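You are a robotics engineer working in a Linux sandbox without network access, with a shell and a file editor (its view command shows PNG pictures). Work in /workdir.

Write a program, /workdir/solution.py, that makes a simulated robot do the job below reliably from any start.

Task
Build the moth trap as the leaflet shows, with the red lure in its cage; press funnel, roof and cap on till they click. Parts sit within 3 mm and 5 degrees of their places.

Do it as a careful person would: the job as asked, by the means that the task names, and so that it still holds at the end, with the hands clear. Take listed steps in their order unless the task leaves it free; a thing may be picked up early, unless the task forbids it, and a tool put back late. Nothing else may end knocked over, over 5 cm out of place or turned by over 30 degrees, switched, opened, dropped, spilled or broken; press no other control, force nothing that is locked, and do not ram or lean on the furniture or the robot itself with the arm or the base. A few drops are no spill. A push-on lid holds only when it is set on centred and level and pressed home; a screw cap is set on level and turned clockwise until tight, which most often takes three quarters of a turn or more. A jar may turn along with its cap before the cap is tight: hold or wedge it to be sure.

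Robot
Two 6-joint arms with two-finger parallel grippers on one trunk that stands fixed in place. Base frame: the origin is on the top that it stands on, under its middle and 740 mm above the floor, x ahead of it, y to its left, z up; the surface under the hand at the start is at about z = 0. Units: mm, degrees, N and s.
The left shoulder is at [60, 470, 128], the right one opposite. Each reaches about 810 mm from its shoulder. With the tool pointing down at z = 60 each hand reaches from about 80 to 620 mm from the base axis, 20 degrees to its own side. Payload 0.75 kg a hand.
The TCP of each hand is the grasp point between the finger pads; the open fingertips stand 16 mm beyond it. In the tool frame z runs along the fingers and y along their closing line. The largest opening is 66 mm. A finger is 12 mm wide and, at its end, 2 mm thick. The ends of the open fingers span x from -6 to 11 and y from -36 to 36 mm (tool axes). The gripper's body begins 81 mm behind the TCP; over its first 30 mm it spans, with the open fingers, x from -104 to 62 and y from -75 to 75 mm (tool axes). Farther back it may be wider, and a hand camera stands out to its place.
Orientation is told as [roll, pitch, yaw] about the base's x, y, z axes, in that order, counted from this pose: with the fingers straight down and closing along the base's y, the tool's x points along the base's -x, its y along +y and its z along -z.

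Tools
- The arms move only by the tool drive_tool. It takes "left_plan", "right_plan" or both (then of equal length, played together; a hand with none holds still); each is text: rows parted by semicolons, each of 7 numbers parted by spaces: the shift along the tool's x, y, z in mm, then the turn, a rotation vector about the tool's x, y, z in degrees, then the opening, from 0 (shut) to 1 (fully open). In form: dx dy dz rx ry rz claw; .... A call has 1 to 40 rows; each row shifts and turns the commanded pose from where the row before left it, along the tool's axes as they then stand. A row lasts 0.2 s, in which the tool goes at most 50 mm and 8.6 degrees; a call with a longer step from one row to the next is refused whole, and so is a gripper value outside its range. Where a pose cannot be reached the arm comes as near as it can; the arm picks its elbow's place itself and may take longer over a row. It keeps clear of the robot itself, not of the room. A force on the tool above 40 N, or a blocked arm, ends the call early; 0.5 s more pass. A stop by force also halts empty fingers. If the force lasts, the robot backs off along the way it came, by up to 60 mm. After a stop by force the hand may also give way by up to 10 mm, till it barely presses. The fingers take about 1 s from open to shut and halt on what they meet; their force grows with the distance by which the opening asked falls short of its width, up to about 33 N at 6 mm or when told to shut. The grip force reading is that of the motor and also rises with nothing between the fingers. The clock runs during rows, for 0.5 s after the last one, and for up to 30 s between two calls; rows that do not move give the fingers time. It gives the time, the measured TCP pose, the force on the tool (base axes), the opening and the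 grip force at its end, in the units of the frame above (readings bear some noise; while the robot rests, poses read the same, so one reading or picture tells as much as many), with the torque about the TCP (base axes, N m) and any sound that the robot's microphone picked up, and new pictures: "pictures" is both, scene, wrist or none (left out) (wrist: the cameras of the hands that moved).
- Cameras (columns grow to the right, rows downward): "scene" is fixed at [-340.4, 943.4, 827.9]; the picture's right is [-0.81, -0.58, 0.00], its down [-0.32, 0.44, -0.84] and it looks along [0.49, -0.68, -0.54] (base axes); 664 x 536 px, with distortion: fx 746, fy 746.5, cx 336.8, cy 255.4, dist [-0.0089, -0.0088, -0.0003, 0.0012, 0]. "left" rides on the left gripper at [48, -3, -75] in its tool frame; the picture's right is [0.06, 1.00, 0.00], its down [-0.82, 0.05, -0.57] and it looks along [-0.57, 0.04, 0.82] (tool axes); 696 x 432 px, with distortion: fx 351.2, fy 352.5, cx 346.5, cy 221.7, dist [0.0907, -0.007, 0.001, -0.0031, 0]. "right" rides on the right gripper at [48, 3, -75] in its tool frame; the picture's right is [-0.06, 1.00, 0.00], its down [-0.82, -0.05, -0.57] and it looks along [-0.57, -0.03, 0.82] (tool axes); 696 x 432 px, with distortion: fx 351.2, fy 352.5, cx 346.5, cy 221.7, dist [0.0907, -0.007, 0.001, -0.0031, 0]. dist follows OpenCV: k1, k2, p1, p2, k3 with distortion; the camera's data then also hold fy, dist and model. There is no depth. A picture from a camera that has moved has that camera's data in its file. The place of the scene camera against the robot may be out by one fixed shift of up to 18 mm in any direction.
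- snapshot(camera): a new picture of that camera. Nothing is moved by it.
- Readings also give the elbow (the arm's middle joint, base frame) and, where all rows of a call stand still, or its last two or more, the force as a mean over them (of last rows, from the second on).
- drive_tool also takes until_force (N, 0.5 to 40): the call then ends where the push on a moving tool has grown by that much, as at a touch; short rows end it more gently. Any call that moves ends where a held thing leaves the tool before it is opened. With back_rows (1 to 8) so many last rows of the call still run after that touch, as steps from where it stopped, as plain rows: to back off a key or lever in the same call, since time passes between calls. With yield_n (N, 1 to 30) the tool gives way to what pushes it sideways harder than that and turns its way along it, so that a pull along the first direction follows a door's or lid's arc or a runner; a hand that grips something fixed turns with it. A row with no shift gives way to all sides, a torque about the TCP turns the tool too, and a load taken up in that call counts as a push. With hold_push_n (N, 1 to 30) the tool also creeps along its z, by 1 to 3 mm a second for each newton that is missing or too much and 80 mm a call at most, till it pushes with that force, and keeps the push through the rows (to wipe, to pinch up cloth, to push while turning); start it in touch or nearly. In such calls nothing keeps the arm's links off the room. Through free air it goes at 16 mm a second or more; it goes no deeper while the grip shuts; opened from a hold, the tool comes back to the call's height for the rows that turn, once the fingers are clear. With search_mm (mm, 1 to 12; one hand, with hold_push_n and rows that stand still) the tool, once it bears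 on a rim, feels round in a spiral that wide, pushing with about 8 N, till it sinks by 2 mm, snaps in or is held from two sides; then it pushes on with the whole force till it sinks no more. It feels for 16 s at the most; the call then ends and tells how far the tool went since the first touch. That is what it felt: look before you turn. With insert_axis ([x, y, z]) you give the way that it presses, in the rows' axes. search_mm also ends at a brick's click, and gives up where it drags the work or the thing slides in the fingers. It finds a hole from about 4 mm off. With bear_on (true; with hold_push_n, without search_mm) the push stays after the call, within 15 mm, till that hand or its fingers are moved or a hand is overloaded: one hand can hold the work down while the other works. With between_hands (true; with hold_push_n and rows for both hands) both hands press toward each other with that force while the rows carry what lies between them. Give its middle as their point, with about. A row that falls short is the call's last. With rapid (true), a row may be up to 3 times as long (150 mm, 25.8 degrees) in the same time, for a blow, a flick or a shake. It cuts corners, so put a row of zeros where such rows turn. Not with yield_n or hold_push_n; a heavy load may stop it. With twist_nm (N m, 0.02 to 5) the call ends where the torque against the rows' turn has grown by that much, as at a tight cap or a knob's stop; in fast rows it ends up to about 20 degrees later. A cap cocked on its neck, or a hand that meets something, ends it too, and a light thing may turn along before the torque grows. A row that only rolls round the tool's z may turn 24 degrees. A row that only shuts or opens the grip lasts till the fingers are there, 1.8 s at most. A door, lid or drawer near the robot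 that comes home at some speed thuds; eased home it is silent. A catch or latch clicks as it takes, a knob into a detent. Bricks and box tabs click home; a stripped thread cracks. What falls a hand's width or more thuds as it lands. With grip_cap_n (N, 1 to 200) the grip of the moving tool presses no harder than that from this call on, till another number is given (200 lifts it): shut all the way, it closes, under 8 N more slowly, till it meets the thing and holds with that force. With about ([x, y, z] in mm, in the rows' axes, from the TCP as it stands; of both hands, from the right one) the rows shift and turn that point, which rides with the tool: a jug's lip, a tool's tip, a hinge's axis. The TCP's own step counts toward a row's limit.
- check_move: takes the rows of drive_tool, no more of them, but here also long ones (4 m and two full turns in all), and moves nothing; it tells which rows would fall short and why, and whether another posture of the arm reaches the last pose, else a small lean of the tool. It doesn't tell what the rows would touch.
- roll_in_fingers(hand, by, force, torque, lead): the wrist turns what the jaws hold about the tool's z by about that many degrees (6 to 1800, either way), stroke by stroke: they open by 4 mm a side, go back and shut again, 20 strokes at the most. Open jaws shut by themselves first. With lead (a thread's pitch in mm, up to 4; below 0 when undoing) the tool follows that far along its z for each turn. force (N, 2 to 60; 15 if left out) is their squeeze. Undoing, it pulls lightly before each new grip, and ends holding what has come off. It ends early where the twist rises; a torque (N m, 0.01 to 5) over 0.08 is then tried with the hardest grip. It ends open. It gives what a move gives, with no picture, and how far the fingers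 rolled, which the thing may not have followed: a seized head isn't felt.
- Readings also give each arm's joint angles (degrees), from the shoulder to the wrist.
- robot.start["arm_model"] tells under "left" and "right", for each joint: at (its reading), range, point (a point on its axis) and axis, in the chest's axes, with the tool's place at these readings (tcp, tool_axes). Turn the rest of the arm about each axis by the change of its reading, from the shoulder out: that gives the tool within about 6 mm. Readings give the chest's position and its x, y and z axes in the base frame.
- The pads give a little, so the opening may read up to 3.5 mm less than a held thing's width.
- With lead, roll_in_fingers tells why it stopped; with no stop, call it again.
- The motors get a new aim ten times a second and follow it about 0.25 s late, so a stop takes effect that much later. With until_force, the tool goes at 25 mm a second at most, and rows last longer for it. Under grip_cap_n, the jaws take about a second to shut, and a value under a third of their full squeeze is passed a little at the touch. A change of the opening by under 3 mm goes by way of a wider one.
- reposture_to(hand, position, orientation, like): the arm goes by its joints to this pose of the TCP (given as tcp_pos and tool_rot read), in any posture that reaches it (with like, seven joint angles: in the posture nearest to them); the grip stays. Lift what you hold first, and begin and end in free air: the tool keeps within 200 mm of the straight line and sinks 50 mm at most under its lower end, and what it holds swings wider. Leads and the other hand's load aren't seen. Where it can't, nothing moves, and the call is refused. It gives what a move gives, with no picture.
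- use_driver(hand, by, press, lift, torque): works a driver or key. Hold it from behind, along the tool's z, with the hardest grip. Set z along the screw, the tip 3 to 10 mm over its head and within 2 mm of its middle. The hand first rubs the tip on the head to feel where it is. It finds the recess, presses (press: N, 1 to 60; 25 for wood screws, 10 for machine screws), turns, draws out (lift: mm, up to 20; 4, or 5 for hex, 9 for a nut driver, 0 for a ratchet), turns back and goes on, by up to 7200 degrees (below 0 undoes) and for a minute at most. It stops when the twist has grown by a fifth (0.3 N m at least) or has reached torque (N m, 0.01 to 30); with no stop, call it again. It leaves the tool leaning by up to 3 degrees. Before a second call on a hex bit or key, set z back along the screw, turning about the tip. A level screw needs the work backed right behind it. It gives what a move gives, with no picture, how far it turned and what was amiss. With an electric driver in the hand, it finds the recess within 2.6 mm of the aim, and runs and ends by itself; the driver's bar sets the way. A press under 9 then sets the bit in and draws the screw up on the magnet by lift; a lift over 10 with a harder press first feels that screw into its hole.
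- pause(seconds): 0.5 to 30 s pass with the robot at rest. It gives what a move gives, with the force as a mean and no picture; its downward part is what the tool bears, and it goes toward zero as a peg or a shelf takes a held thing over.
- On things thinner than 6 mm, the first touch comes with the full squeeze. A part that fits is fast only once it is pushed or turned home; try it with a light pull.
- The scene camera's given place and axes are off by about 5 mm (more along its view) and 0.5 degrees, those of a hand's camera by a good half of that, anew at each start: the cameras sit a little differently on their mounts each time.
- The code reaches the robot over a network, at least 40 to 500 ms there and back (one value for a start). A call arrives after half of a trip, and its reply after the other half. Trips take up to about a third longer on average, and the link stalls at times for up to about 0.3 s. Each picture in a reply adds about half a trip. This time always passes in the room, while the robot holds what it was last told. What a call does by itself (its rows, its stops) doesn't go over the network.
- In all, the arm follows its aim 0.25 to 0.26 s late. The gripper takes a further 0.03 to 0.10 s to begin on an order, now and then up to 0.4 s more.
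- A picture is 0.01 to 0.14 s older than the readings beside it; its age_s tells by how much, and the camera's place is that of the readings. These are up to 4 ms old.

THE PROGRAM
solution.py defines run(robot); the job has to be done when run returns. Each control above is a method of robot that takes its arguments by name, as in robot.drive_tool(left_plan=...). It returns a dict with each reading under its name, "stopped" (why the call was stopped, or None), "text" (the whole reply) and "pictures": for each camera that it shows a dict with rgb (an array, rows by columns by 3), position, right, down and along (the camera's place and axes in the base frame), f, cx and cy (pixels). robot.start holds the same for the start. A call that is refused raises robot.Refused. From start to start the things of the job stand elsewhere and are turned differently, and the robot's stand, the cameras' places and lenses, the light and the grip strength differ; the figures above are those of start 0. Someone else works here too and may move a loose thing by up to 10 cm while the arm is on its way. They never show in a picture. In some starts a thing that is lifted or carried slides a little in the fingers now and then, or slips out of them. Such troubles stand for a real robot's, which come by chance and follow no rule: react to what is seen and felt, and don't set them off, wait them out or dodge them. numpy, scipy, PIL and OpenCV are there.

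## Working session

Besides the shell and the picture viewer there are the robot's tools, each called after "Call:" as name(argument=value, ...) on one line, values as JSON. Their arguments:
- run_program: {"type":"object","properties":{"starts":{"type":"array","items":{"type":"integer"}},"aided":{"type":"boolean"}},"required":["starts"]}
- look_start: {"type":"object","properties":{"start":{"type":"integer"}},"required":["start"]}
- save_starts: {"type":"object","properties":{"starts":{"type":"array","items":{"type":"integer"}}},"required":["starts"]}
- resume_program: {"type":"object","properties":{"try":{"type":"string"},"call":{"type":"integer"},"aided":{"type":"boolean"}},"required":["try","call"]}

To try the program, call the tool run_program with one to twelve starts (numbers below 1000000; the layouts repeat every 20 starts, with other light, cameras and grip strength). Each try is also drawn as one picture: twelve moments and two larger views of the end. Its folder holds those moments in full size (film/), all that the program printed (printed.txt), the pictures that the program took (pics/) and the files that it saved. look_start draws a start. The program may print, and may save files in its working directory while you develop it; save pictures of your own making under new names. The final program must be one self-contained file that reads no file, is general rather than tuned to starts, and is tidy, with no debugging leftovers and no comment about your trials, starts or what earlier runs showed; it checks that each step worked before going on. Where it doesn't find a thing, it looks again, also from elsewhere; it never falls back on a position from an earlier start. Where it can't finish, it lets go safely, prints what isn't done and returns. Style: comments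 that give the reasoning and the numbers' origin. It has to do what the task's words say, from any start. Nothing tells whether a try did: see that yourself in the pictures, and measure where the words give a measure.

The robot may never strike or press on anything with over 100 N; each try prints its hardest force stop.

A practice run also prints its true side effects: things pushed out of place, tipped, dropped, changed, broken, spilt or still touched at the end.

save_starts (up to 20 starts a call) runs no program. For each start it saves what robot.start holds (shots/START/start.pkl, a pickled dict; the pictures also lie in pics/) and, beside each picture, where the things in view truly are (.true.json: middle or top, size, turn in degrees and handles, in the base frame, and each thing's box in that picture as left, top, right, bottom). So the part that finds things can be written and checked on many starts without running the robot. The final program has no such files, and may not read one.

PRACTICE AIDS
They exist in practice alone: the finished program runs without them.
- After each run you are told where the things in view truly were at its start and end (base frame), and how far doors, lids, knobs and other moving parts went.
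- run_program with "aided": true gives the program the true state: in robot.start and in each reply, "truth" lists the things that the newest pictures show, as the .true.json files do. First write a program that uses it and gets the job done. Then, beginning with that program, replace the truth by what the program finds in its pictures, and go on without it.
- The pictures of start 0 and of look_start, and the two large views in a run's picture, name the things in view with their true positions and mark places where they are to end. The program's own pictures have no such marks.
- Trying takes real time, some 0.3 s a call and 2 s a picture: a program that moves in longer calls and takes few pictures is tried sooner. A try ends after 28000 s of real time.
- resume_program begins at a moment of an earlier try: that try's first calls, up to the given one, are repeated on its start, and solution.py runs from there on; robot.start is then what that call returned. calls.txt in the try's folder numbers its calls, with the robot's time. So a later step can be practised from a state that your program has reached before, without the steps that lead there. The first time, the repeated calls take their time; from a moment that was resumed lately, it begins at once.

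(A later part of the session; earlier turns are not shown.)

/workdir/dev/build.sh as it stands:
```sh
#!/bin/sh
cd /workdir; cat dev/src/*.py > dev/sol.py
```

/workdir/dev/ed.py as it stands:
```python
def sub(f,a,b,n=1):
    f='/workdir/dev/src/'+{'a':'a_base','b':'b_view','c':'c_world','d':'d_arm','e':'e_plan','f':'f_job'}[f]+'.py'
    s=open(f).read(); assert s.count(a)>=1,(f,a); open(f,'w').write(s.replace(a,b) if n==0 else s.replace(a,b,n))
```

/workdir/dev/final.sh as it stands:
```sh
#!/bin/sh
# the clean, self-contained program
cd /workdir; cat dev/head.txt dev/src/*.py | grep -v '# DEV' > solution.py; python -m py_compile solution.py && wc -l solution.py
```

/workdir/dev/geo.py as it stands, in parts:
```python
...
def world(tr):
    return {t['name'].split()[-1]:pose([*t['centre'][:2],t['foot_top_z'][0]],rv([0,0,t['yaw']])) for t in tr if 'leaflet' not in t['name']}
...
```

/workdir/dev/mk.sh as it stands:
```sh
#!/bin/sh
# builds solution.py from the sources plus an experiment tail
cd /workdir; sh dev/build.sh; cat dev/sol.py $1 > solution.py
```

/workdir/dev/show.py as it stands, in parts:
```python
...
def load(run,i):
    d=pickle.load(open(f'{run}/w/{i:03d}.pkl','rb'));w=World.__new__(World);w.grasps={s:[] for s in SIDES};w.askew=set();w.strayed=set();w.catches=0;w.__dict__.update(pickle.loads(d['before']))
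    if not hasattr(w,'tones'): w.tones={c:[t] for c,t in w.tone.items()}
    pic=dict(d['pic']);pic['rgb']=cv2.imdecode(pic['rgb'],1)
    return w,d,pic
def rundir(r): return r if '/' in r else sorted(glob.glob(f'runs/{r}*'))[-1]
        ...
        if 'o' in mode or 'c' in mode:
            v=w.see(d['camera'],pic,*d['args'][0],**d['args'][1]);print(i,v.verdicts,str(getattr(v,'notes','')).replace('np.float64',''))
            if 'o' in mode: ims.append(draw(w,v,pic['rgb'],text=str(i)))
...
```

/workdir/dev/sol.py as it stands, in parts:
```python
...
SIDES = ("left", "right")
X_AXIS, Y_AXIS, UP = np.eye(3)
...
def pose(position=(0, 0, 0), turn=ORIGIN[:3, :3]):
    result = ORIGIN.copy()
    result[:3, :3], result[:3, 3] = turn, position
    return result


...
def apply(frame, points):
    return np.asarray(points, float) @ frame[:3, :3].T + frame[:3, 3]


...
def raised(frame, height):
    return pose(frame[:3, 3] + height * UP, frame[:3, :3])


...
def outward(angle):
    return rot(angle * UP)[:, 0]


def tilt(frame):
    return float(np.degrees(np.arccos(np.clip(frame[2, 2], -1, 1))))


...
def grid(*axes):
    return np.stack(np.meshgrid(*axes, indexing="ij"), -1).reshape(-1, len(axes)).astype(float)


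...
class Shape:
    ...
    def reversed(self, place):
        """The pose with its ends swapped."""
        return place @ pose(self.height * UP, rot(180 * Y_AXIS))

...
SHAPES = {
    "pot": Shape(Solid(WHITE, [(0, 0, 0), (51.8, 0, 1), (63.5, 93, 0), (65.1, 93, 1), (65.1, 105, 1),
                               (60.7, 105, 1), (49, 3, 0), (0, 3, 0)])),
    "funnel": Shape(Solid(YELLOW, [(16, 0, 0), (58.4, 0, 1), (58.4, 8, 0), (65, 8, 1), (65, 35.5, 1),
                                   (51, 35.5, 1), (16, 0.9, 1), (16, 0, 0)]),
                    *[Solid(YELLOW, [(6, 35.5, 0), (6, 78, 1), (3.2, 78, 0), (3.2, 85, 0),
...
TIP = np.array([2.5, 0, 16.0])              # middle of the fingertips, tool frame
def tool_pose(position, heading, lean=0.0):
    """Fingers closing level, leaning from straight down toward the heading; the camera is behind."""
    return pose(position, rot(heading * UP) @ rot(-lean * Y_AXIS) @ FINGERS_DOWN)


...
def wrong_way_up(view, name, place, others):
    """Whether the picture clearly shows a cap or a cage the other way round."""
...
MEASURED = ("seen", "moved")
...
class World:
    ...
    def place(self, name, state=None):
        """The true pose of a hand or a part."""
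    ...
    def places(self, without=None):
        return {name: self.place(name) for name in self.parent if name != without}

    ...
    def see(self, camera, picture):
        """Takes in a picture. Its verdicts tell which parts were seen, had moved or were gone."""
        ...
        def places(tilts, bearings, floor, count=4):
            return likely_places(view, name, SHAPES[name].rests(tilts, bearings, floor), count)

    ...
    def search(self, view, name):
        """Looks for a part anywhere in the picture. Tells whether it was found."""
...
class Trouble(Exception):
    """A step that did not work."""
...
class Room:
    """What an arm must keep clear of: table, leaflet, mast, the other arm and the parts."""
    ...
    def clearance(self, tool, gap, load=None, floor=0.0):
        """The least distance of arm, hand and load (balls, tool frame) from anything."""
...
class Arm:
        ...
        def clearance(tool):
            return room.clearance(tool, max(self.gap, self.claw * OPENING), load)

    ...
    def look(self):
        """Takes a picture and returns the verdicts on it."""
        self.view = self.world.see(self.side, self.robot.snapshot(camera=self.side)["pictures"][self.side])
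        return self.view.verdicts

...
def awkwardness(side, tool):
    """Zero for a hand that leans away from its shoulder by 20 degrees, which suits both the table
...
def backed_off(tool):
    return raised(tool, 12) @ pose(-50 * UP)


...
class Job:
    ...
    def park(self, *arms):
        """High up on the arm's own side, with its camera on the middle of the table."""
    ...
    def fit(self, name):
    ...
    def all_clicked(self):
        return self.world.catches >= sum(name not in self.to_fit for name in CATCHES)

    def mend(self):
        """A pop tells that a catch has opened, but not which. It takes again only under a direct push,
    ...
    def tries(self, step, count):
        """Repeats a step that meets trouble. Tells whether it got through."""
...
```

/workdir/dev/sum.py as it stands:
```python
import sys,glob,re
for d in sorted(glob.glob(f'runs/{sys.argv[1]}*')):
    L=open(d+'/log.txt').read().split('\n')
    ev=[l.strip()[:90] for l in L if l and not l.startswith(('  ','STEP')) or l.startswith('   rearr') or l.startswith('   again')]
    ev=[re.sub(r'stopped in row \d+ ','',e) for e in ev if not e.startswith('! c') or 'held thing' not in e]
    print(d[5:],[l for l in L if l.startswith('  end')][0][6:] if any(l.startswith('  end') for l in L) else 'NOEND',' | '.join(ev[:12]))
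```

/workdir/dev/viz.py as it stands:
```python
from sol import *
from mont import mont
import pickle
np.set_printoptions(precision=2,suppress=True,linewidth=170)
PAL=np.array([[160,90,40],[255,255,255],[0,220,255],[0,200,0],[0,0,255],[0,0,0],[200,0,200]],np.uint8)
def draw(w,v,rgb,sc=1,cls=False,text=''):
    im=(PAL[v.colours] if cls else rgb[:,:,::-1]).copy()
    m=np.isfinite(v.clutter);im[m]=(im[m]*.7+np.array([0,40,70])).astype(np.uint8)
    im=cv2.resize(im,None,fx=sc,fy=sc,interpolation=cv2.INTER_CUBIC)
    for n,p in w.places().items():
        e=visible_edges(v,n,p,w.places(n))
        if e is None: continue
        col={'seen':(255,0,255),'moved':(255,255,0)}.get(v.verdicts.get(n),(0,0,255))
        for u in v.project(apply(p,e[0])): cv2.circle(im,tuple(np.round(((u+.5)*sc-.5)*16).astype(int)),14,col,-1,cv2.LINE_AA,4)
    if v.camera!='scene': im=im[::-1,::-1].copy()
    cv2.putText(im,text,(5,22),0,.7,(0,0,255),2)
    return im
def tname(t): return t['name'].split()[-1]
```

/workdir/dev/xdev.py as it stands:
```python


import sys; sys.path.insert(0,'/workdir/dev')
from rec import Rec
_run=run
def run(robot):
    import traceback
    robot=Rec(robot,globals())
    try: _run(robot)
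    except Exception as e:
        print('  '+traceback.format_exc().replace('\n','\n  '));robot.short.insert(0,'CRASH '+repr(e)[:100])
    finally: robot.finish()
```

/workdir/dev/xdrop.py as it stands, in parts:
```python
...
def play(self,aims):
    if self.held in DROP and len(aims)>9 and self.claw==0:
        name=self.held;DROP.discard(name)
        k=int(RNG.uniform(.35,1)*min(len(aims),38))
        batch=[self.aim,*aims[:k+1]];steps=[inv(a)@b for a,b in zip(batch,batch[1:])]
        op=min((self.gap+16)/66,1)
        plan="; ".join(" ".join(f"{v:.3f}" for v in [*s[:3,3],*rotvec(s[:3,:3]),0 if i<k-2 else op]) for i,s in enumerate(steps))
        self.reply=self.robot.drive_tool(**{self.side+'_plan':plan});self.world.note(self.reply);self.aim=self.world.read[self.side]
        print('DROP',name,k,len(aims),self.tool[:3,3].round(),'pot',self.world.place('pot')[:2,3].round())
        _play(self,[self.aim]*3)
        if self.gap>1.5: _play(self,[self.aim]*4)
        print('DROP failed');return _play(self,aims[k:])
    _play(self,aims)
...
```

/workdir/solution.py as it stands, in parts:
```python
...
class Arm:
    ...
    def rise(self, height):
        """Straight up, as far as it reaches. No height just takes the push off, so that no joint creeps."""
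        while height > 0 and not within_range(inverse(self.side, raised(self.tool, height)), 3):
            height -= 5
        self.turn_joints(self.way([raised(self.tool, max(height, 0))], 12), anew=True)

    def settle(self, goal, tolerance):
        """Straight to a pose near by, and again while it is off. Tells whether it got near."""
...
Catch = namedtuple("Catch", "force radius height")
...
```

View /workdir/runs/047_start338/film.png

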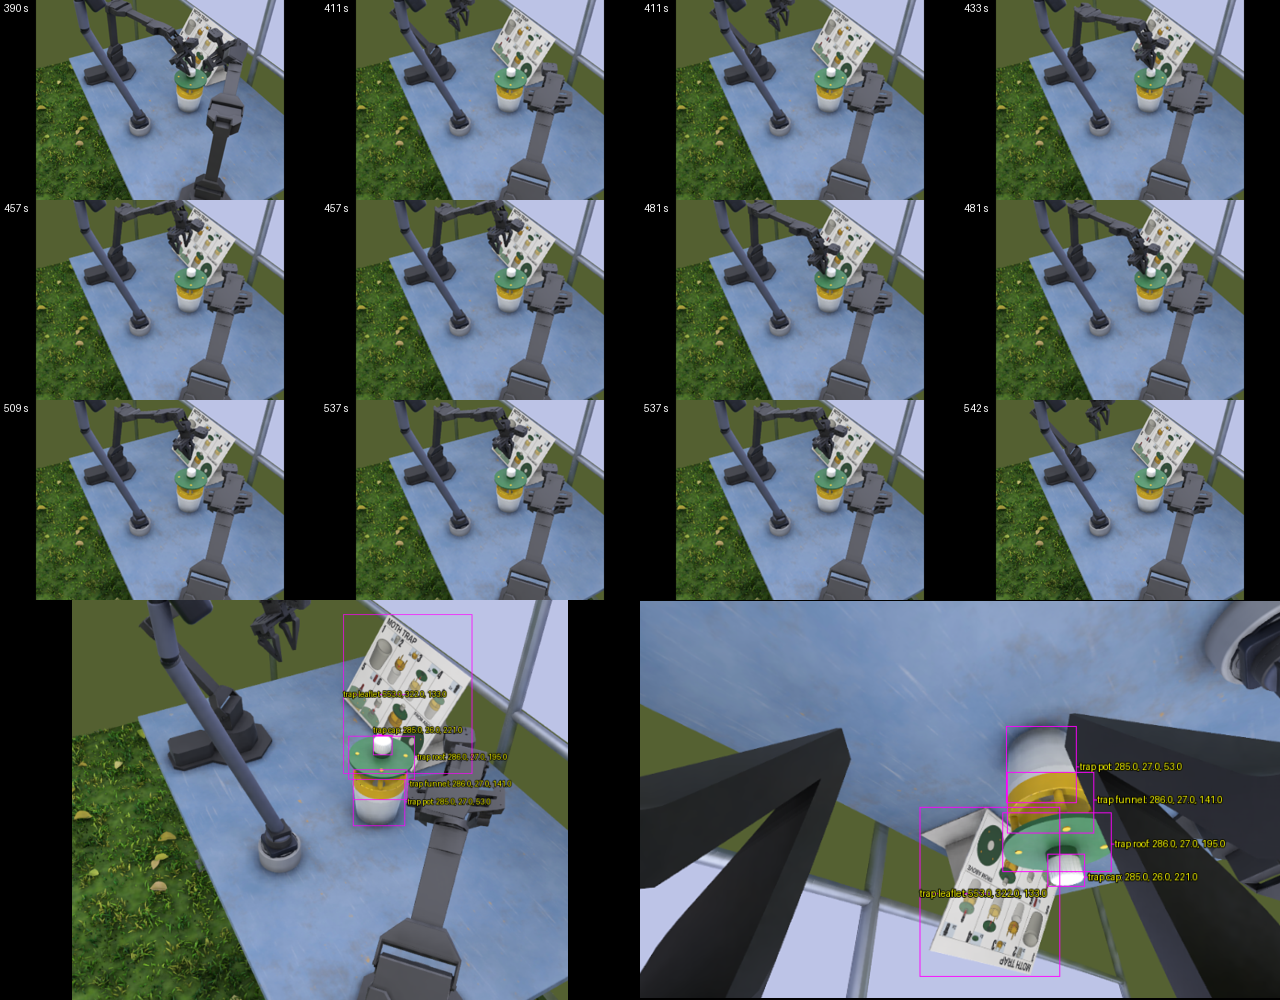

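```bash
cd /workdir; export OMP_NUM_THREADS=1; cd dev; cat > t39.py <<'EOF'
from show import *
w,d,pic=load('../runs/047_start338',1)
for rad in (57,60,62):
  for side in SIDES:
    room=Room(w,side,alone=True);out=[]
    for heading,lean in grid(range(0,360,10),range(40,91,10)):
        tool=tool_pose([0,0,0],heading,lean)
        spot=apply(w.place('funnel'),35.5*UP)-rad*outward(heading)
        tool=pose(spot-apply(tool,TIP+4*X_AXIS))@tool
        a=awkwardness(side,tool)
        if a<10:
            out.append((round(min(room.clearance(raised(tool,8),0),room.clearance(backed_off(tool),0)),1),round(room.clearance(backed_off(tool),0),1),round(a,1),heading,lean))
    print(rad,side,str(sorted(out)[::-1][:5]).replace('np.float64',''))
EOF
python t39.py
```

```text
57 left [((6.3), 25, 4.5, (260.0), (70.0)), ((6.3), 25, 4.2, (310.0), (70.0)), ((6.3), 25, 4.2, (300.0), (70.0)), ((6.3), 25, 4.2, (290.0), (70.0)), ((6.3), (9.9), 4.9, (350.0), (70.0))]
57 right [((6.5), 25, 4.5, (100.0), (70.0)), ((6.5), 25, 4.3, (90.0), (70.0)), ((6.4), 25, 5.2, (130.0), (70.0)), ((6.4), 25, 4.9, (120.0), (70.0)), ((6.4), 25, 4.7, (110.0), (70.0))]
60 left [((6.3), (26.7), 4.2, (310.0), (70.0)), ((6.3), (26.7), 4.2, (300.0), (70.0)), ((6.3), (9.5), 4.9, (350.0), (70.0)), ((6.3), (6.7), 5.5, (220.0), (70.0)), ((6.2), (26.7), 4.5, (260.0), (70.0))]
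60 right [((6.5), (26.6), 4.7, (110.0), (70.0)), ((6.5), (26.6), 4.5, (100.0), (70.0)), ((6.5), (26.6), 4.3, (90.0), (70.0)), ((6.5), (26.6), 4.2, (80.0), (70.0)), ((6.4), (26.6), 5.2, (130.0), (70.0))]
62 left [((6.3), (28.6), 4.2, (310.0), (70.0)), ((6.3), (28.6), 4.2, (300.0), (70.0)), ((6.3), (8.4), 4.9, (350.0), (70.0)), ((6.2), (28.6), 4.5, (260.0), (70.0)), ((6.2), (28.6), 4.4, (270.0), (70.0))]
62 right [((6.5), (28.5), 4.7, (110.0), (70.0)), ((6.5), (28.5), 4.5, (100.0), (70.0)), ((6.5), (28.5), 4.3, (90.0), (70.0)), ((6.5), (28.5), 4.2, (80.0), (70.0)), ((6.4), (28.6), 4.5, (30.0), (70.0))]
```

```bash
cd /workdir/dev; python - <<'EOF'
from ed import sub
sub('e','grid(range(0, 360, 10), range(0, 61, 10))','grid(range(0, 360, 10), range(0, 71, 10))')
sub('e','for at in (raised(tool, 12), backed_off(tool)))','for at in (raised(tool, 8), backed_off(tool)))')
sub('e','return raised(tool, 12) @ pose(-50 * UP)','return raised(tool, 8) @ pose(-50 * UP)')
sub('e','Catch(18, 57, 35.5)','Catch(18, 59, 35.5)')
sub('f','''                arm.settle(raised(tool, 12), 2)
''','''                arm.settle(raised(tool, 8), 2)
''')
sub('f','''                arm.rise(12)
''','''                arm.rise(8)
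''')
EOF
cd ..; sh dev/mk.sh dev/xmend.py; python -m py_compile solution.py && echo ok
```

```text
ok
```

Call:
resume_program(try="034_start338", call=184, aided=true)

```text
start 338: the program ran to its end; ended at 487 s after 34 calls; force stops 0; side effects: none; picture: runs/048_start338/film.png
truly, at the start (base frame, mm): trap pot middle [286.0, 30.0, 53.0], turned 7.0 degrees; lure cage middle [96.0, 273.0, 27.0], turned -82.0 degrees; moth lure middle [126.0, 348.0, 11.0], turned 72.0 degrees; trap funnel middle [308.0, 298.0, 44.0], turned -150.0 degrees; trap roof middle [260.0, -232.0, 20.0], turned -40.0 degrees; trap cap middle [227.0, 158.0, 13.0], turned 31.0 degrees; trap leaflet middle [553.0, 322.0, 133.0], turned -91.0 degrees
truly, at the end (base frame, mm): trap pot middle [286.0, 27.0, 53.0], turned 6.0 degrees; trap funnel middle [286.0, 27.0, 141.0], turned -166.0 degrees; trap roof middle [286.0, 27.0, 195.0], turned 14.0 degrees; trap cap middle [286.0, 27.0, 221.0], turned 44.0 degrees; trap leaflet middle [553.0, 322.0, 133.0], turned -91.0 degrees
[c4] push left 19.999999999999993
[c19] ! c19 t440 None pop left [290.7, 21.9, 253.7] 0.0
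[c22] catches 2 [('pot', [286.0, 27.0, 53.0]), ('funnel', [286.0, 27.0, 141.0]), ('roof', [286.0, 27.0, 195.0]), ('cap', [286.0, 2
[c34] mended 3
```

```bash
cd /workdir; cut -c1-170 runs/048_start338/log.txt | tail -n +12
```

```text
   press 8 [-0.4 -0.5  3.1 -0.2  0.4 -0.5] [-3.0, 3.7, 13.7] 
   press 9 [-0.3 -0.5  3.  -0.3  0.5 -0.5] [-0.7, 2.1, 17.5] 
  drift [-0.  -0.6  3.1] [-3.4, 5.8, 15.7] 
! c19 t440 None pop left [290.7, 21.9, 253.7] 0.0
  drift [ 1.  -2.5  3.2] [-3.9, 6.6, 15.4] pop
catches 2 [('pot', [286.0, 27.0, 53.0]), ('funnel', [286.0, 27.0, 141.0]), ('roof', [286.0, 27.0, 195.0]), ('cap', [286.0, 27.0, 221.0]), ('leaflet', [553.0, 322.0, 133.0
  #1 c24 t455 left roof:s(1,-4,0) cap:s(1,-5,-1)
   mend funnel right 70
  #2 c27 t470 right funnel:s(1,-4,-0) roof:s(1,-4,0)
   settle 1 [ 0.4  0.4  1.7  0.2 -0.2 -0. ] -1.6
  ! c31 t478 None snap right [285.9, -49.1, 151.3] 0.2
   press 0 [ 0.6  1.3  3.6  0.7 -0.1 -0.2] [0.0, -0.2, 6.2] snap
mended 3
  leaflet [557.1 307.3   0. ] -90.0
  end: 3 pictures, 86 s real, 7 s cpu
```

```bash
cd /workdir; export OMP_NUM_THREADS=1; python - <<'EOF'
import glob,re,collections
c=collections.Counter()
for d in sorted(glob.glob('runs/0[234]*')):
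    try: L=open(d+'/log.txt').read().split('\n');C={l.split()[0]:l.split()[-1] for l in open(d+'/calls.txt')}
    except Exception: continue
    for l in L:
        m=re.match(r'\s*! c(\d+) ',l)
        if m:
            for s in ('snap','pop','thud'):
                if re.search(r'\b'+s+r'\b',l): c[s,C.get(m.group(1))]+=1
print(c)
EOF
cd dev; python - <<'EOF'
from ed import sub
sub('e','Catch(18, 59, 35.5)','Catch(18, 56, 35.5)')
sub('f','''                self.park(arm)
        if not self.all_clicked():
            raise Trouble("a catch has opened and does not take again")
''','''                self.park(arm)
''')
sub('f','''        while self.to_fit:
            print("STEP", self.to_fit[0])  # DEV
            self.fit(self.to_fit[0])
        self.mend()
        self.park()
''','''        self.mend()
        while self.to_fit:
            print("STEP", self.to_fit[0])  # DEV
            self.fit(self.to_fit[0])
            self.mend()
        self.park()
''')
sub('f','''        if self.tries(self.assemble, 10):
            print("The trap is built.")
            return
        self.tries(self.recover, 3)
        self.tries(self.abandon, 2)
        print("Not fitted:", ", ".join(self.to_fit) or "nothing")
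''','''        if not self.tries(self.assemble, 10):
            self.tries(self.recover, 3)
            self.tries(self.abandon, 2)
        if self.to_fit:
            print(f"Not done: {', '.join(self.to_fit)} not fitted.")
        if not self.all_clicked():
            print("Not done: a catch has opened and does not take again.")
        elif not self.to_fit:
            print("The trap is built.")
''')
EOF
sh build.sh; cat > t40.py <<'EOF'
from show import *
import glob
for run in sys.argv[1:]:
  run=rundir(run)
  for f in sorted(glob.glob(run+'/w/*.pkl')):
    i=int(f[-7:-4]);w,d,pic=load(run,i)
    if d['camera']=='scene' and 0: continue
    todo=[n for n in ('cap','cage') if n in w.lost or (n in w.parent and w.parent[n]!='roof')]
    if not todo: continue
    v=w.see(d['camera'],pic)
    for n in todo:
        if v.verdicts.get(n) in MEASURED:
            p=w.place(n)
            a=wrong_way_up(v,n,p,w.places(n));b=wrong_way_up(v,n,SHAPES[n].reversed(p),w.places(n))
            print(n,i,round(tilt(p)),'WRONG' if a else '-','rev-wrong' if b else '-',end=' | ')
  print()
EOF
cd ..; PYTHONPATH=dev python dev/t40.py 037_start63 037_start64
```

```text
Counter({('snap', 'drive_tool'): 169, ('thud', 'drive_tool'): 23, ('pop', 'drive_tool'): 5, ('pop', 'snapshot'): 1})Traceback (most recent call last):
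  File "/workdir/dev/t40.py", line 1, in <module>
    from show import *
  File "/workdir/dev/show.py", line 2, in <module>
    from viz import *
  File "/workdir/dev/viz.py", line 1, in <module>
    from sol import *
  File "/workdir/dev/sol.py", line 4, in <module>
    import cv2
ModuleNotFoundError: No module named 'cv2'
```

```bash
cd /workdir; export OMP_NUM_THREADS=1; cd dev; python - <<'EOF'
from ed import sub
sub('c','''    def note(self, reply):
        """Takes over the readings of a reply."""
        heard = reply.get("heard") or ""
        self.catches += heard.count("snap") - heard.count("pop")
        for side in SIDES:
''','''    def hear(self, reply):
        heard = reply.get("heard") or ""
        self.catches += heard.count("snap") - heard.count("pop")
        return heard

    def note(self, reply):
        """Takes over the readings of a reply."""
        for side in SIDES:
''')
sub('c','''    def see(self, camera, picture):
''','''    def look(self, robot, camera):
        reply = robot.snapshot(camera=camera)
        self.hear(reply)
        return self.see(camera, reply["pictures"][camera])

    def see(self, camera, picture):
''')
sub('d','''            self.heard += self.reply.get("heard") or ""
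''','''            self.heard += self.world.hear(self.reply)
''')
sub('d','''self.world.see(self.side, self.robot.snapshot(camera=self.side)["pictures"][self.side])''','''self.world.look(self.robot, self.side)''')
sub('f','''self.world.see("scene", self.robot.snapshot(camera="scene")["pictures"]["scene"])''','''self.world.look(self.robot, "scene")''')
EOF
sed -i 's/self.world.note(self.reply);self.aim/self.world.note(self.reply);self.world.hear(self.reply);self.aim/' xdrop.py
sh build.sh; cd ..; time python dev/t40.py 037_start63 037_start64
```

```text
cap 1 0 - - | cap 3 0 - - | cage 3 0 - rev-wrong | cap 4 0 - - | cap 6 0 - - | cage 6 0 - rev-wrong | cap 7 0 - - | cage 7 0 - rev-wrong | cage 8 0 - rev-wrong | cage 9 0 - rev-wrong | cap 10 0 - - | cage 10 0 - rev-wrong | cap 11 0 - - | cage 11 0 - rev-wrong | cap 16 0 - - | cage 16 0 - rev-wrong | cap 17 0 - - | cage 17 0 - rev-wrong | cage 18 0 - rev-wrong | cage 19 0 - rev-wrong | cage 20 0 - rev-wrong | cap 22 0 - - | cage 22 0 - rev-wrong | cage 25 0 - rev-wrong | cage 33 0 - rev-wrong | cap 34 0 - - | cage 34 0 - rev-wrong | cap 35 0 - - | cage 35 0 - rev-wrong | cap 42 0 - - | cage 42 0 - rev-wrong | cap 44 0 - - | cage 44 0 - rev-wrong | cap 46 0 - - | cage 46 0 - rev-wrong | cap 47 0 - - | cage 47 0 - rev-wrong | cage 48 0 - rev-wrong | cage 49 0 - rev-wrong | cage 50 0 - rev-wrong | cage 51 2 - rev-wrong | cap 53 0 - - | cap 54 0 - - | cage 54 84 - rev-wrong | cage 55 84 - rev-wrong | cage 56 84 - rev-wrong | cage 57 84 - rev-wrong | cage 58 84 - rev-wrong | cage 59 84 - rev-wrong | cage 60 1 - rev-wrong | cage 62 1 - rev-wrong | cage 63 1 - rev-wrong | cage 64 1 - rev-wrong | cap 66 0 - rev-wrong | cap 71 0 - - | cap 72 0 - - | cap 82 0 - - | cap 83 0 - rev-wrong | cap 84 0 - rev-wrong | cap 85 0 - rev-wrong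 | cap 86 3 - rev-wrong | cap 87 90 - - | cap 88 90 - - | cap 89 90 - - | cap 90 90 - - | cap 91 90 - - | cap 92 86 - - | cap 93 5 - - | cap 94 5 WRONG - | cap 95 1 - - | cap 96 1 WRONG - | cap 97 1 - - | cap 98 2 WRONG - | cap 99 0 - - | cap 100 1 WRONG - | cap 101 1 - - | cap 102 1 WRONG - | cap 104 0 WRONG - | cap 105 1 WRONG - | cap 106 1 WRONG - | cap 107 1 - - | cap 108 0 WRONG - | cap 110 0 WRONG - | cap 111 0 WRONG - | cap 112 3 - - | cap 113 1 WRONG - | cap 114 2 - - | cap 115 1 WRONG - | cap 116 2 - - | cap 117 1 WRONG - | cap 118 2 - - | cap 119 1 WRONG - | cap 120 2 - - | cap 121 1 WRONG - | cap 122 1 - - | cap 123 1 WRONG - | cap 124 1 - - | cap 125 1 WRONG - | cap 126 1 - - | cap 127 1 WRONG - | cap 128 2 - - | cap 129 1 WRONG - | cap 130 2 - - | cap 131 1 WRONG - | cap 132 2 - - | cap 133 1 WRONG - | cap 134 1 - - | cap 135 1 WRONG - | cap 136 2 - - | cap 137 1 WRONG - | cap 138 2 - - | cap 139 1 WRONG - | cap 140 1 - - | cap 141 1 WRONG - | cap 142 1 - - | cap 143 1 WRONG - | cap 144 3 - - | cap 147 0 WRONG - | cap 148 0 WRONG - | cap 149 0 - - | cap 150 1 - - | cap 151 2 - - | cap 152 2 WRONG - | cap 153 1 - - | cap 154 1 WRONG - | cap 155 4 - - | cap 156 5 WRONG - | cap 157 1 - - | cap 158 1 WRONG - | cap 159 1 - - | cap 160 0 - - | cap 161 1 - - | cap 162 1 WRONG - | cap 163 0 - - | cap 164 1 WRONG - | cap 165 2 - - | cap 166 3 WRONG - | cap 167 1 - - | cap 168 1 - - | cap 169 0 - - | cap 170 1 WRONG - | cap 171 1 - - | cap 172 0 - - | cap 173 0 - - | cap 174 1 - - | cap 175 1 - - | cap 176 1 - - | cap 177 0 WRONG - | cap 178 1 - - | cap 179 1 - - | cap 180 2 - - | cap 181 1 - - | cap 182 1 - - | cap 185 0 WRONG - | cap 186 0 WRONG - | cap 187 0 - - | cap 188 1 - - | cap 189 3 - - | cap 190 3 WRONG - | cap 191 1 - - | cap 192 1 WRONG - | cap 193 9 - -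 | cap 194 11 WRONG - | cap 195 10 WRONG - | cap 196 10 WRONG - | cap 197 10 WRONG - | cap 198 1 - - | cap 199 0 WRONG - | cap 200 1 - - | cap 201 1 - - | cap 202 1 - - | cap 203 1 WRONG - | cap 204 1 - - | cap 205 1 WRONG - | cap 206 1 - - | cap 207 1 WRONG - | cap 208 1 - - | cap 209 1 WRONG - | cap 210 1 - - | cap 211 1 WRONG - | cap 212 1 - - | cap 213 1 WRONG - | cap 214 1 - - | cap 215 1 WRONG - | cap 216 1 - - | cap 217 1 WRONG - | cap 218 1 - - | cap 219 2 WRONG - | cap 220 1 - - | cap 221 1 WRONG - | cap 222 1 - - | cap 223 2 - - | cap 224 0 - - | cap 225 0 WRONG - | cap 226 0 WRONG - | cap 227 0 - - | cap 228 1 - - | cap 229 1 - - | cap 230 1 WRONG - | cap 231 1 - - | cap 232 1 WRONG - | cap 233 1 - - | cap 234 1 WRONG - | cap 235 1 - - | cap 236 1 WRONG - | cap 237 1 - - | cap 238 1 WRONG - | cap 239 1 - - | cap 240 1 WRONG - | cap 241 1 - - | cap 242 1 WRONG - | cap 243 1 - - | cap 244 1 WRONG - | cap 245 2 - - | cap 246 2 WRONG - | cap 247 1 - - | cap 248 1 WRONG - | cap 249 1 - - | cap 250 1 - - | cap 251 1 - - | cap 252 1 WRONG - | cap 253 1 - - | cap 254 1 WRONG - | cap 255 1 - - | cap 256 1 WRONG - | cap 257 1 - - | cap 258 1 WRONG - | cap 259 1 - - | cap 260 1 WRONG - | cap 261 2 - - | cap 262 2 WRONG - | cap 263 1 - - | cap 264 1 - - | cap 265 1 - - | cap 266 1 WRONG - | cap 267 1 - - | cap 268 1 WRONG - | cap 269 1 - - | cap 270 1 WRONG - | cap 271 1 - - | cap 272 1 WRONG - | cap 273 1 - - | cap 274 1 WRONG - | cap 275 1 - - | cap 276 1 WRONG - | cap 277 1 - - | cap 278 3 - - | cap 279 0 WRONG - | cap 280 0 WRONG - | cap 281 0 WRONG - | cap 282 0 - - | cap 283 1 - - | cap 284 1 - - | cap 285 2 - - | cap 286 1 - - | cap 287 1 - - | cap 288 1 - - | cap 289 1 - - | cap 290 1 - - | cap 291 1 - - | cap 292 0 - - | cap 293 0 - - | cap 294 0 - - | cap 295 0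 - - | cap 296 1 - - | cap 297 1 WRONG - | cap 298 1 - - | cap 299 1 WRONG - | cap 300 1 - - | cap 301 1 - - | cap 302 1 - - | cap 303 1 - - | cap 304 1 - - | cap 305 1 - - | cap 306 0 - - | cap 307 1 - - | cap 308 1 - - | cap 309 0 - - | cap 310 0 - - | cap 311 2 - - | cap 312 1 - - | cap 313 1 - - | cap 314 1 - - | cap 315 1 - - | cap 316 1 - - | cap 317 1 - - | cap 318 1 WRONG - | cap 319 1 - - | cap 320 1 WRONG - | cap 321 1 - - | cap 322 1 WRONG - | cap 323 1 - - | cap 324 1 WRONG - | cap 325 1 - - | cap 326 1 WRONG - | cap 327 1 - - | cap 328 1 WRONG - | cap 329 1 - - | cap 330 1 WRONG - | cap 331 1 - - | cap 332 1 WRONG - | cap 333 2 - - | cap 334 4 - - | cap 335 0 WRONG - | 
cage 3 0 - - | cage 4 0 - rev-wrong | cap 6 0 - - | cage 6 0 - rev-wrong | cage 7 0 - rev-wrong | cap 8 0 - - | cage 8 0 - rev-wrong | cap 10 0 - - | cap 11 0 - - | cage 11 0 - rev-wrong | cap 12 0 - rev-wrong | cap 13 0 - rev-wrong | cap 14 0 - rev-wrong | cap 16 0 - - | cap 17 0 - - | cage 17 0 - rev-wrong | cap 18 0 - rev-wrong | cap 19 0 - rev-wrong | cap 20 0 - - | cage 20 0 - rev-wrong | cap 21 0 - - | cage 21 0 - rev-wrong | cap 29 0 - rev-wrong | cap 30 0 - rev-wrong | cap 31 0 - rev-wrong | cap 32 0 - rev-wrong | cap 35 0 - - | cage 36 0 - rev-wrong | cage 38 0 - rev-wrong | cap 39 0 - - | cap 40 0 - - | cap 45 0 - - | cap 49 0 - - | cap 50 0 - - | cap 52 0 - - | cap 54 0 - - | cap 55 0 - - | cap 67 0 - - | cap 68 0 - - | cage 69 0 - rev-wrong | cap 70 0 - - | cage 70 0 - rev-wrong | cap 71 0 - - | cage 71 0 - rev-wrong | cage 72 0 - rev-wrong | cap 73 0 - - | cage 73 0 - rev-wrong | cap 74 0 - - | cap 77 0 - - | cap 81 0 - - | cap 85 0 - - | cage 85 92 - rev-wrong | cap 86 0 - - | cage 86 92 - - | cap 87 0 - - | cage 87 92 - rev-wrong | cap 88 0 - rev-wrong | cage 88 92 - rev-wrong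 | cap 89 0 - rev-wrong | cage 89 92 - rev-wrong | cap 91 0 - - | cap 92 0 - - | cap 94 0 - - | cap 98 0 - - | cage 98 84 - rev-wrong | cap 99 0 - rev-wrong | cage 99 84 - rev-wrong | cap 100 0 - rev-wrong | cage 100 84 - rev-wrong | cap 101 0 - rev-wrong | cage 101 84 - rev-wrong | cap 102 0 - rev-wrong | cage 102 84 - rev-wrong | cap 103 0 - rev-wrong | cage 103 84 - - | cap 104 0 - rev-wrong | cage 104 84 - - | cap 105 0 - rev-wrong | cage 105 84 - - | cap 106 0 - rev-wrong | cage 106 84 - rev-wrong | cap 107 0 - rev-wrong | cage 107 84 - rev-wrong | cap 108 0 - rev-wrong | cage 108 84 - rev-wrong | cap 109 0 - rev-wrong | cage 109 84 - - | cap 110 0 - rev-wrong | cage 110 84 - rev-wrong | cap 111 0 - rev-wrong | cage 111 84 - rev-wrong | cap 112 0 - rev-wrong | cage 112 84 - rev-wrong | cap 113 0 - rev-wrong | cage 113 84 - rev-wrong | cap 114 0 - rev-wrong | cage 114 84 - rev-wrong | cap 115 0 - rev-wrong | cage 115 84 - rev-wrong | cap 116 0 - rev-wrong | cage 116 84 - rev-wrong | cap 117 0 - rev-wrong | cage 117 84 - - | cap 118 0 - rev-wrong | cap 119 0 - rev-wrong | cap 120 0 - rev-wrong | cage 120 84 - rev-wrong | cap 121 1 - rev-wrong | cap 122 1 - rev-wrong | cap 123 0 WRONG - | cage 123 84 - - | cap 124 0 WRONG - | cage 124 84 - - | cap 125 0 WRONG - | cage 125 84 - rev-wrong | cap 126 0 WRONG - | cage 126 84 - rev-wrong | cap 127 0 WRONG - | cage 127 84 - rev-wrong | cage 128 83 - rev-wrong | cage 129 3 - rev-wrong | cap 130 0 - - | cage 131 3 - rev-wrong | cage 132 4 - rev-wrong | cage 133 1 - rev-wrong | cage 134 1 - rev-wrong | cap 147 0 - - | cap 149 0 - - | cap 150 0 - - | cap 151 0 WRONG - | cap 152 0 WRONG - | cap 153 0 WRONG - | cap 154 0 WRONG - | cap 155 1 WRONG - | cap 156 1 - - | cap 157 1 WRONG - | cap 158 1 WRONG - | cap 159 1 WRONG - | cap 160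 1 WRONG - | cap 161 0 WRONG - | cap 162 0 WRONG - | cap 163 1 WRONG - | cap 164 1 WRONG - | cap 165 1 WRONG - | cap 166 0 WRONG - | cap 167 1 WRONG - | cap 168 0 WRONG - | cap 169 1 WRONG - | cap 170 0 WRONG - | cap 171 2 WRONG - | cap 173 1 WRONG - | cap 174 1 WRONG - | cap 175 0 WRONG - | cap 176 0 WRONG - | cap 177 1 WRONG - | cap 178 1 WRONG - | cap 179 1 WRONG - | cap 180 0 WRONG - | cap 181 1 WRONG - | cap 182 1 WRONG - | cap 183 0 WRONG - | cap 184 0 WRONG - | cap 185 1 - - | cap 186 1 WRONG - | cap 187 2 - - | cap 188 2 WRONG - | cap 189 1 - - | cap 190 1 WRONG - | cap 191 1 - - | cap 192 1 WRONG - | cap 193 1 - - | cap 194 1 WRONG - | cap 196 1 WRONG - | cap 197 0 - - | cap 198 0 WRONG - | cap 200 1 WRONG - | cap 201 0 - - | cap 202 0 WRONG - | cap 203 1 - - | cap 204 1 - - | cap 205 0 WRONG - | cap 206 0 WRONG - | cap 207 0 WRONG - | cap 208 0 WRONG - | cap 209 0 WRONG - | cap 210 1 WRONG - | cap 211 2 WRONG - | cap 212 1 WRONG - | cap 213 1 WRONG - | cap 214 1 WRONG - | cap 215 1 WRONG - | cap 216 1 WRONG - | cap 217 1 WRONG - | cap 218 1 WRONG - | cap 219 1 WRONG - | cap 220 1 WRONG - | cap 221 0 WRONG - | cap 222 0 WRONG - | cap 223 0 WRONG - | cap 224 1 WRONG - | cap 225 0 WRONG - | cap 226 2 WRONG - | cap 227 2 WRONG - | cap 228 1 WRONG - | cap 229 1 WRONG - | cap 230 1 WRONG - | cap 231 0 WRONG - | cap 232 1 - - | cap 233 1 WRONG - | cap 234 1 - - | cap 235 0 WRONG - | cap 236 1 - - | cap 237 0 WRONG - | cap 238 1 - - | cap 239 1 WRONG - | cap 240 1 - - | cap 241 0 WRONG - | cap 242 2 - - | cap 243 2 WRONG - | cap 244 1 - - | cap 245 1 WRONG - | cap 247 0 WRONG - | cap 248 0 - - | cap 249 0 WRONG - | cap 250 0 - - | cap 251 0 WRONG - | cap 252 0 - - | cap 253 0 WRONG - | cap 254 0 - - | cap 255 0 WRONG - | cap 257 1 WRONG - | cap 258 3 - - | cap 259 0 -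 - | cap 260 0 - - | cap 261 0 WRONG - | cap 262 0 WRONG - | cap 263 0 WRONG - | cap 264 1 WRONG - | cap 265 2 WRONG - | cap 266 2 - - | cap 267 1 WRONG - | cap 268 0 WRONG - | cap 269 1 WRONG - | cap 270 0 - - | cap 271 1 WRONG - | cap 272 1 WRONG - | cap 273 1 WRONG - | cap 274 1 WRONG - | cap 275 1 WRONG - | cap 276 1 WRONG - | cap 277 1 WRONG - | cap 278 0 WRONG - | cap 279 1 WRONG - | cap 280 1 WRONG - | cap 281 2 WRONG - | cap 282 2 WRONG - | cap 283 1 WRONG - | cap 284 1 WRONG - | cap 285 1 WRONG - | cap 286 0 WRONG - | cap 287 1 WRONG - | cap 288 1 WRONG - | cap 289 1 WRONG - | cap 290 1 WRONG - | cap 291 0 - - | cap 292 0 WRONG - | cap 293 1 - - | cap 294 1 WRONG - | cap 295 1 - - | cap 296 0 WRONG - | cap 297 2 - - | cap 298 2 WRONG - | cap 299 1 - - | cap 300 1 WRONG - | cap 301 1 - - | cap 302 1 WRONG - | cap 303 0 - - | cap 304 0 WRONG - | cap 305 1 - - | cap 306 0 WRONG - | cap 307 1 - - | cap 308 0 WRONG - | cap 309 0 WRONG - | cap 311 1 WRONG - | cap 312 0 WRONG - | cap 313 1 - - | cap 315 1 - - | cap 316 1 WRONG - | cap 318 0 WRONG - | cap 319 1 - - | cap 320 0 - - | cap 321 0 WRONG - | cap 322 0 WRONG - | cap 323 0 WRONG - | cap 324 0 WRONG - | cap 325 1 WRONG - | cap 326 1 WRONG - | cap 327 1 WRONG - | cap 328 0 WRONG - | cap 329 1 WRONG - | cap 330 0 WRONG - | cap 331 1 WRONG - | cap 332 0 WRONG - | cap 333 1 WRONG - | cap 334 1 WRONG - | cap 335 1 WRONG - | cap 336 0 WRONG - | cap 337 1 WRONG - | cap 338 1 WRONG - | cap 339 1 WRONG - | cap 340 0 WRONG - | cap 341 2 WRONG - | cap 342 2 WRONG - | cap 343 1 WRONG - | cap 344 1 WRONG - | cap 345 1 - - | cap 346 0 WRONG - | cap 347 1 - - | cap 348 1 WRONG - | cap 349 1 - - | cap 350 1 WRONG - | cap 351 1 - - | cap 352 1 WRONG - | cap 353 1 - - | cap 354 0 WRONG - | cap 356 1 WRONG - | cap 357 1 - - | cap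 358 1 WRONG - | cap 360 2 WRONG - | cap 361 1 - - | cap 362 1 WRONG - | cap 363 1 - - | cap 364 0 WRONG - | cap 365 1 - - | cap 366 0 WRONG - | cap 368 1 WRONG - | cap 370 0 WRONG - | cap 371 1 WRONG - | cap 373 1 WRONG - | cap 375 1 WRONG - | cap 376 0 WRONG - | cap 378 0 WRONG - | cap 379 2 - - | cap 380 0 WRONG - | 
real	9m13.445s
user	9m8.900s
sys	0m3.803s
```

```bash
cd /workdir; sh dev/mk.sh dev/xdev.py; python -m py_compile solution.py && echo ok
```

```text
ok
```

Call:
run_program(starts=[65,66,67], aided=true)

```text
start 65: the program ran to its end; ended at 459 s after 241 calls; force stops 0; side effects: none; picture: runs/049_start65/film.png
truly, at the start (base frame, mm): trap pot middle [194.0, 127.0, 53.0], turned 70.0 degrees; lure cage middle [432.0, -29.0, 27.0], turned -79.0 degrees; moth lure middle [314.0, 143.0, 11.0], turned 113.0 degrees; trap funnel middle [259.0, 355.0, 44.0], turned 166.0 degrees; trap roof middle [321.0, -245.0, 20.0], turned 94.0 degrees; trap cap middle [73.0, -84.0, 13.0], turned 130.0 degrees; trap leaflet middle [513.0, 324.0, 133.0], turned -96.0 degrees
truly, at the end (base frame, mm): trap pot middle [260.0, 3.0, 53.0], turned 54.0 degrees; trap funnel middle [260.0, 3.0, 141.0], turned 127.0 degrees; trap roof middle [260.0, 3.0, 195.0], turned 127.0 degrees; trap cap middle [260.0, 3.0, 220.0], turned 74.0 degrees; trap leaflet middle [513.0, 324.0, 133.0], turned -96.0 degrees
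[c241] The trap is built.

start 66: the program ran to its end; ended at 431 s after 213 calls; force stops 0; side effects: none; picture: runs/049_start66/film.png
truly, at the start (base frame, mm): trap pot middle [349.0, 143.0, 53.0], turned -110.0 degrees; lure cage middle [198.0, 143.0, 27.0], turned 45.0 degrees; moth lure middle [16.0, 117.0, 11.0], turned 51.0 degrees; trap funnel middle [271.0, 391.0, 44.0], turned 127.0 degrees; trap roof middle [259.0, -247.0, 20.0], turned -27.0 degrees; trap cap middle [205.0, -32.0, 13.0], turned -6.0 degrees; trap leaflet middle [567.0, 374.0, 133.0], turned -90.0 degrees
truly, at the end (base frame, mm): trap pot middle [349.0, 145.0, 53.0], turned -110.0 degrees; trap funnel middle [349.0, 145.0, 141.0], turned 89.0 degrees; trap roof middle [349.0, 145.0, 195.0], turned -1.0 degrees; trap cap middle [349.0, 145.0, 220.0], turned 8.0 degrees
[c213] The trap is built.

start 67: the program ran to its end; ended at 430 s after 219 calls; force stops 0; side effects: none; picture: runs/049_start67/film.png
truly, at the start (base frame, mm): trap pot middle [345.0, 125.0, 53.0], turned 100.0 degrees; lure cage middle [281.0, -82.0, 27.0], turned -41.0 degrees; moth lure middle [173.0, 120.0, 11.0], turned -80.0 degrees; trap funnel middle [376.0, 349.0, 44.0], turned -114.0 degrees; trap roof middle [428.0, -105.0, 20.0], turned -129.0 degrees; trap cap middle [490.0, 112.0, 13.0], turned 178.0 degrees
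truly, at the end (base frame, mm): trap pot middle [308.0, 60.0, 53.0], turned 83.0 degrees; trap funnel middle [308.0, 60.0, 141.0], turned -138.0 degrees; trap roof middle [308.0, 60.0, 195.0], turned -138.0 degrees; trap cap middle [308.0, 60.0, 220.0], turned 170.0 degrees
[c219] The trap is built.
```

```bash
cd /workdir; python dev/sum.py 049; for s in 65 66 67; do echo == $s; grep -E "STEP|press|snap|seated" runs/049_start$s/log.txt | cut -c1-110; done
```

```text
049_start65  69 pictures, 558 s real, 70 s cpu rearrange pot inf 6.2 [260.   0.  -0.] [0. 0. 1.] | The trap is built.
049_start66  59 pictures, 514 s real, 60 s cpu The trap is built.
049_start67  70 pictures, 544 s real, 81 s cpu rearrange pot 11.8 7.7 [300.  60.  -0.] [0. 0. 1.] | The trap is built.
== 65
STEP funnel
   press 0 [ 0.9  0.   1.5 -0.1 -0.   0.2] [2.5, -4.0, 1.6] 
   press 1 [ 0.6  0.3  1.3 -0.3 -0.2  0.3] [1.2, -3.0, 1.3] 
  ! c77 t166 None snap left [315.7, -5.8, 164.8] 10.9
   press 2 [ 0.3  1.1  0.6 -0.2 -0.3  0.2] [1.1, -1.9, 3.7] snap
   seated seen [-0.  -0.3  0.4 -0.  -0.2  0.2]
STEP roof
   press 0 [ 0.9  0.1  1.1 -0.1 -0.1 -0. ] [2.7, 4.8, 2.3] 
  ! c120 t241 None snap right [264.8, -3.9, 212.1] 40.6
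   press 1 [ 0.1 -0.6  0.   0.1 -0.3 -0.1] [1.4, 4.9, 3.4] snap
   seated seen [ 0.4  0.1 -0.2 -0.4  0.1 -0.1]
STEP cage
   seated seen [ 0.9  0.   0.   0.7 -0.1 -0. ]
STEP lure
STEP cap
   press 0 [ 0.1 -0.3  1.1 -0.1 -0.1 -0.1] [1.7, 4.5, 2.9] 
   press 1 [-0.  -0.5  1.   0.3 -0.3 -0.1] [0.9, 2.0, 2.9] 
   press 2 [-0.2 -0.7  1.1  0.2 -0.2 -0.2] [1.2, 2.3, 2.4] 
   press 3 [-0.4 -1.   1.4  0.3 -0.3 -0.1] [1.3, 1.2, 4.3] 
   press 4 [-0.6 -1.4  1.6  0.1 -0.2 -0.2] [1.9, 1.2, 3.7] 
   press 5 [-0.7 -1.3  1.5  0.  -0.2 -0.2] [-0.3, -1.4, 3.8] 
   press 6 [-0.4 -0.7  1.2  0.1 -0.2 -0.2] [0.4, 0.5, 7.3] 
   press 7 [-0.3 -0.5  1.2 -0.2 -0.1 -0.2] [-1.6, -2.7, 8.5] 
  ! c234 t439 None snap right [264.8, -4.2, 228.9] 39.9
   press 8 [-0.1 -0.2  0.1 -0.2 -0.1 -0.2] [0.1, -0.9, 11.1] snap
   seated seen [ 0.2 -0.7 -0.4 -0.5 -0.5  0. ]
== 66
STEP funnel
   press 0 [ 1.4 -1.8  1.4 -0.1 -0.  -0.1] [3.1, -3.1, 0.9] 
   press 1 [ 0.3 -0.2  1.3 -0.5 -0.2  0. ] [3.6, -3.0, 2.3] 
   press 2 [ 0.4  0.3  1.1 -0.4 -0.3  0.4] [3.0, -2.8, 1.4] 
  ! c48 t118 None snap left [391.1, 182.1, 161.7] 10.8
   press 3 [-0.2  1.5  0.3  0.  -0.3  0.1] [2.4, -2.2, 1.7] snap
   seated seen [ 0.   0.8  0.4  0.  -0.   0. ]
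STEP roof
   press 0 [-1.4 -0.5  2.3 -0.  -0.4 -0.5] [2.3, -2.8, 0.6] 
   press 1 [-1.5  0.1  1.2  0.  -0.5 -0.5] [2.8, -3.2, 0.1] 
   press 2 [-1.3  0.5  0.8 -0.2 -0.2 -0.5] [1.4, -0.5, 1.1] 
   press 3 [-1.4  0.6  0.7 -0.3 -0.2 -0.6] [0.3, -1.2, 1.9] 
   press 4 [-1.4  0.6  0.6 -0.3 -0.2 -0.6] [-0.3, -1.0, 2.4] 
  ! c89 t196 None snap left [343.1, 143.4, 212.7] 41.1
   press 5 [-0.9  1.  -0.7 -0.1 -0.  -0.4] [0.2, -0.6, 4.6] snap
   seated seen [-0.1  0.1 -0.4 -0.2 -0.  -0.1]
STEP cage
   seated seen [ 0.1  0.1  0.  -0.6  1.1  0.4]
STEP lure
STEP cap
   press 0 [ 0.1  0.3  1.3  0.2 -0.  -0.1] [2.8, -3.7, 1.7] 
   press 1 [-0.3  0.6  1.3 -0.2 -0.3 -0.1] [1.8, -2.0, 1.7] 
   press 2 [-0.4  0.9  1.3 -0.1 -0.3 -0.1] [0.8, -1.6, 2.6] 
   press 3 [-0.4  0.9  1.3 -0.1 -0.3 -0.1] [1.8, -2.1, 4.3] 
   press 4 [-0.5  0.9  1.2 -0.1 -0.3 -0.1] [1.2, -1.1, 4.3] 
   press 5 [-0.6  1.   1.1 -0.1 -0.3 -0.1] [0.3, 0.2, 5.0] 
   press 6 [-0.7  0.8  1.  -0.1 -0.3 -0.1] [-0.4, 1.7, 7.4] 
   press 7 [-0.4  0.5  0.8  0.  -0.1 -0.1] [-1.0, 1.5, 8.7] 
  ! c206 t412 None snap left [351.6, 142.8, 231.2] 40.3
   press 8 [ 0.   0.1  0.   0.2 -0.  -0.1] [-1.0, 1.4, 10.5] snap
   seated seen [ 0.4  0.  -0.   0.2 -1.2  0. ]
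== 67
STEP funnel
  ! c73 t158 None snap left [248.3, 62.6, 162.7] 10.8
   press 0 [ 1.2 -1.3  1.2 -0.3  0.1  0.1] [2.2, -3.8, 1.6] snap
   seated seen [-0.2 -0.3  0.9 -0.   0.   0.3]
STEP roof
   press 0 [ 0.4  0.1  1.1 -0.  -0.2 -0.1] [3.0, 5.8, 1.6] 
   press 1 [ 0.2 -0.4  0.8  0.2 -0.3 -0.1] [2.6, 2.9, 1.5] 
  ! c111 t234 None snap right [304.1, 60.9, 216.9] 40.9
   press 2 [-0.1 -1.8  0.3 -0.2 -0.1 -0.2] [0.5, 1.0, -0.2] snap
   seated seen [-0.5 -0.6 -0.3 -0.3 -0.2 -0. ]
STEP cage
   seated seen [-1.6  0.4 -0.1 -0.9  0.8  0. ]
STEP lure
STEP cap
   press 0 [ 0.1  0.1  1.5 -0.2 -0.2 -0.2] [1.8, -3.0, 3.7] 
   press 1 [ 0.1  0.3  1.5 -0.4 -0.1 -0. ] [2.2, -3.1, 3.2] 
   press 2 [ 0.1  0.4  1.4 -0.5  0.  -0. ] [1.9, -2.7, 3.8] 
   press 3 [-0.3  0.6  1.1 -0.4 -0.  -0.1] [1.8, -3.8, 5.8] 
   press 4 [-0.4  0.9  0.9 -0.3  0.  -0.1] [1.3, -1.9, 5.8] 
   press 5 [-0.6  1.5  0.9 -0.1  0.1 -0.1] [0.0, -0.1, 6.7] 
   press 6 [-0.5  1.4  1.  -0.2  0.1 -0.1] [1.1, -2.7, 7.1] 
   press 7 [-0.4  1.1  0.5 -0.1  0.1 -0.1] [-0.6, -0.1, 8.1] 
  ! c212 t413 None snap left [306.3, 59.4, 232.9] 40.5
   press 8 [-0.3  1.1 -0.5  0.   0.1 -0.1] [-0.2, -0.5, 9.8] snap
   seated seen [ 0.2  0.4 -0.4  0.7 -0.4  0. ]
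```

```bash
cd /workdir; sh dev/final.sh; cp solution.py dev/solution_safe_1.py; sh dev/mk.sh dev/xdrop.py; python -m py_compile solution.py && echo ok
```

```text
2224 solution.py
ok
```

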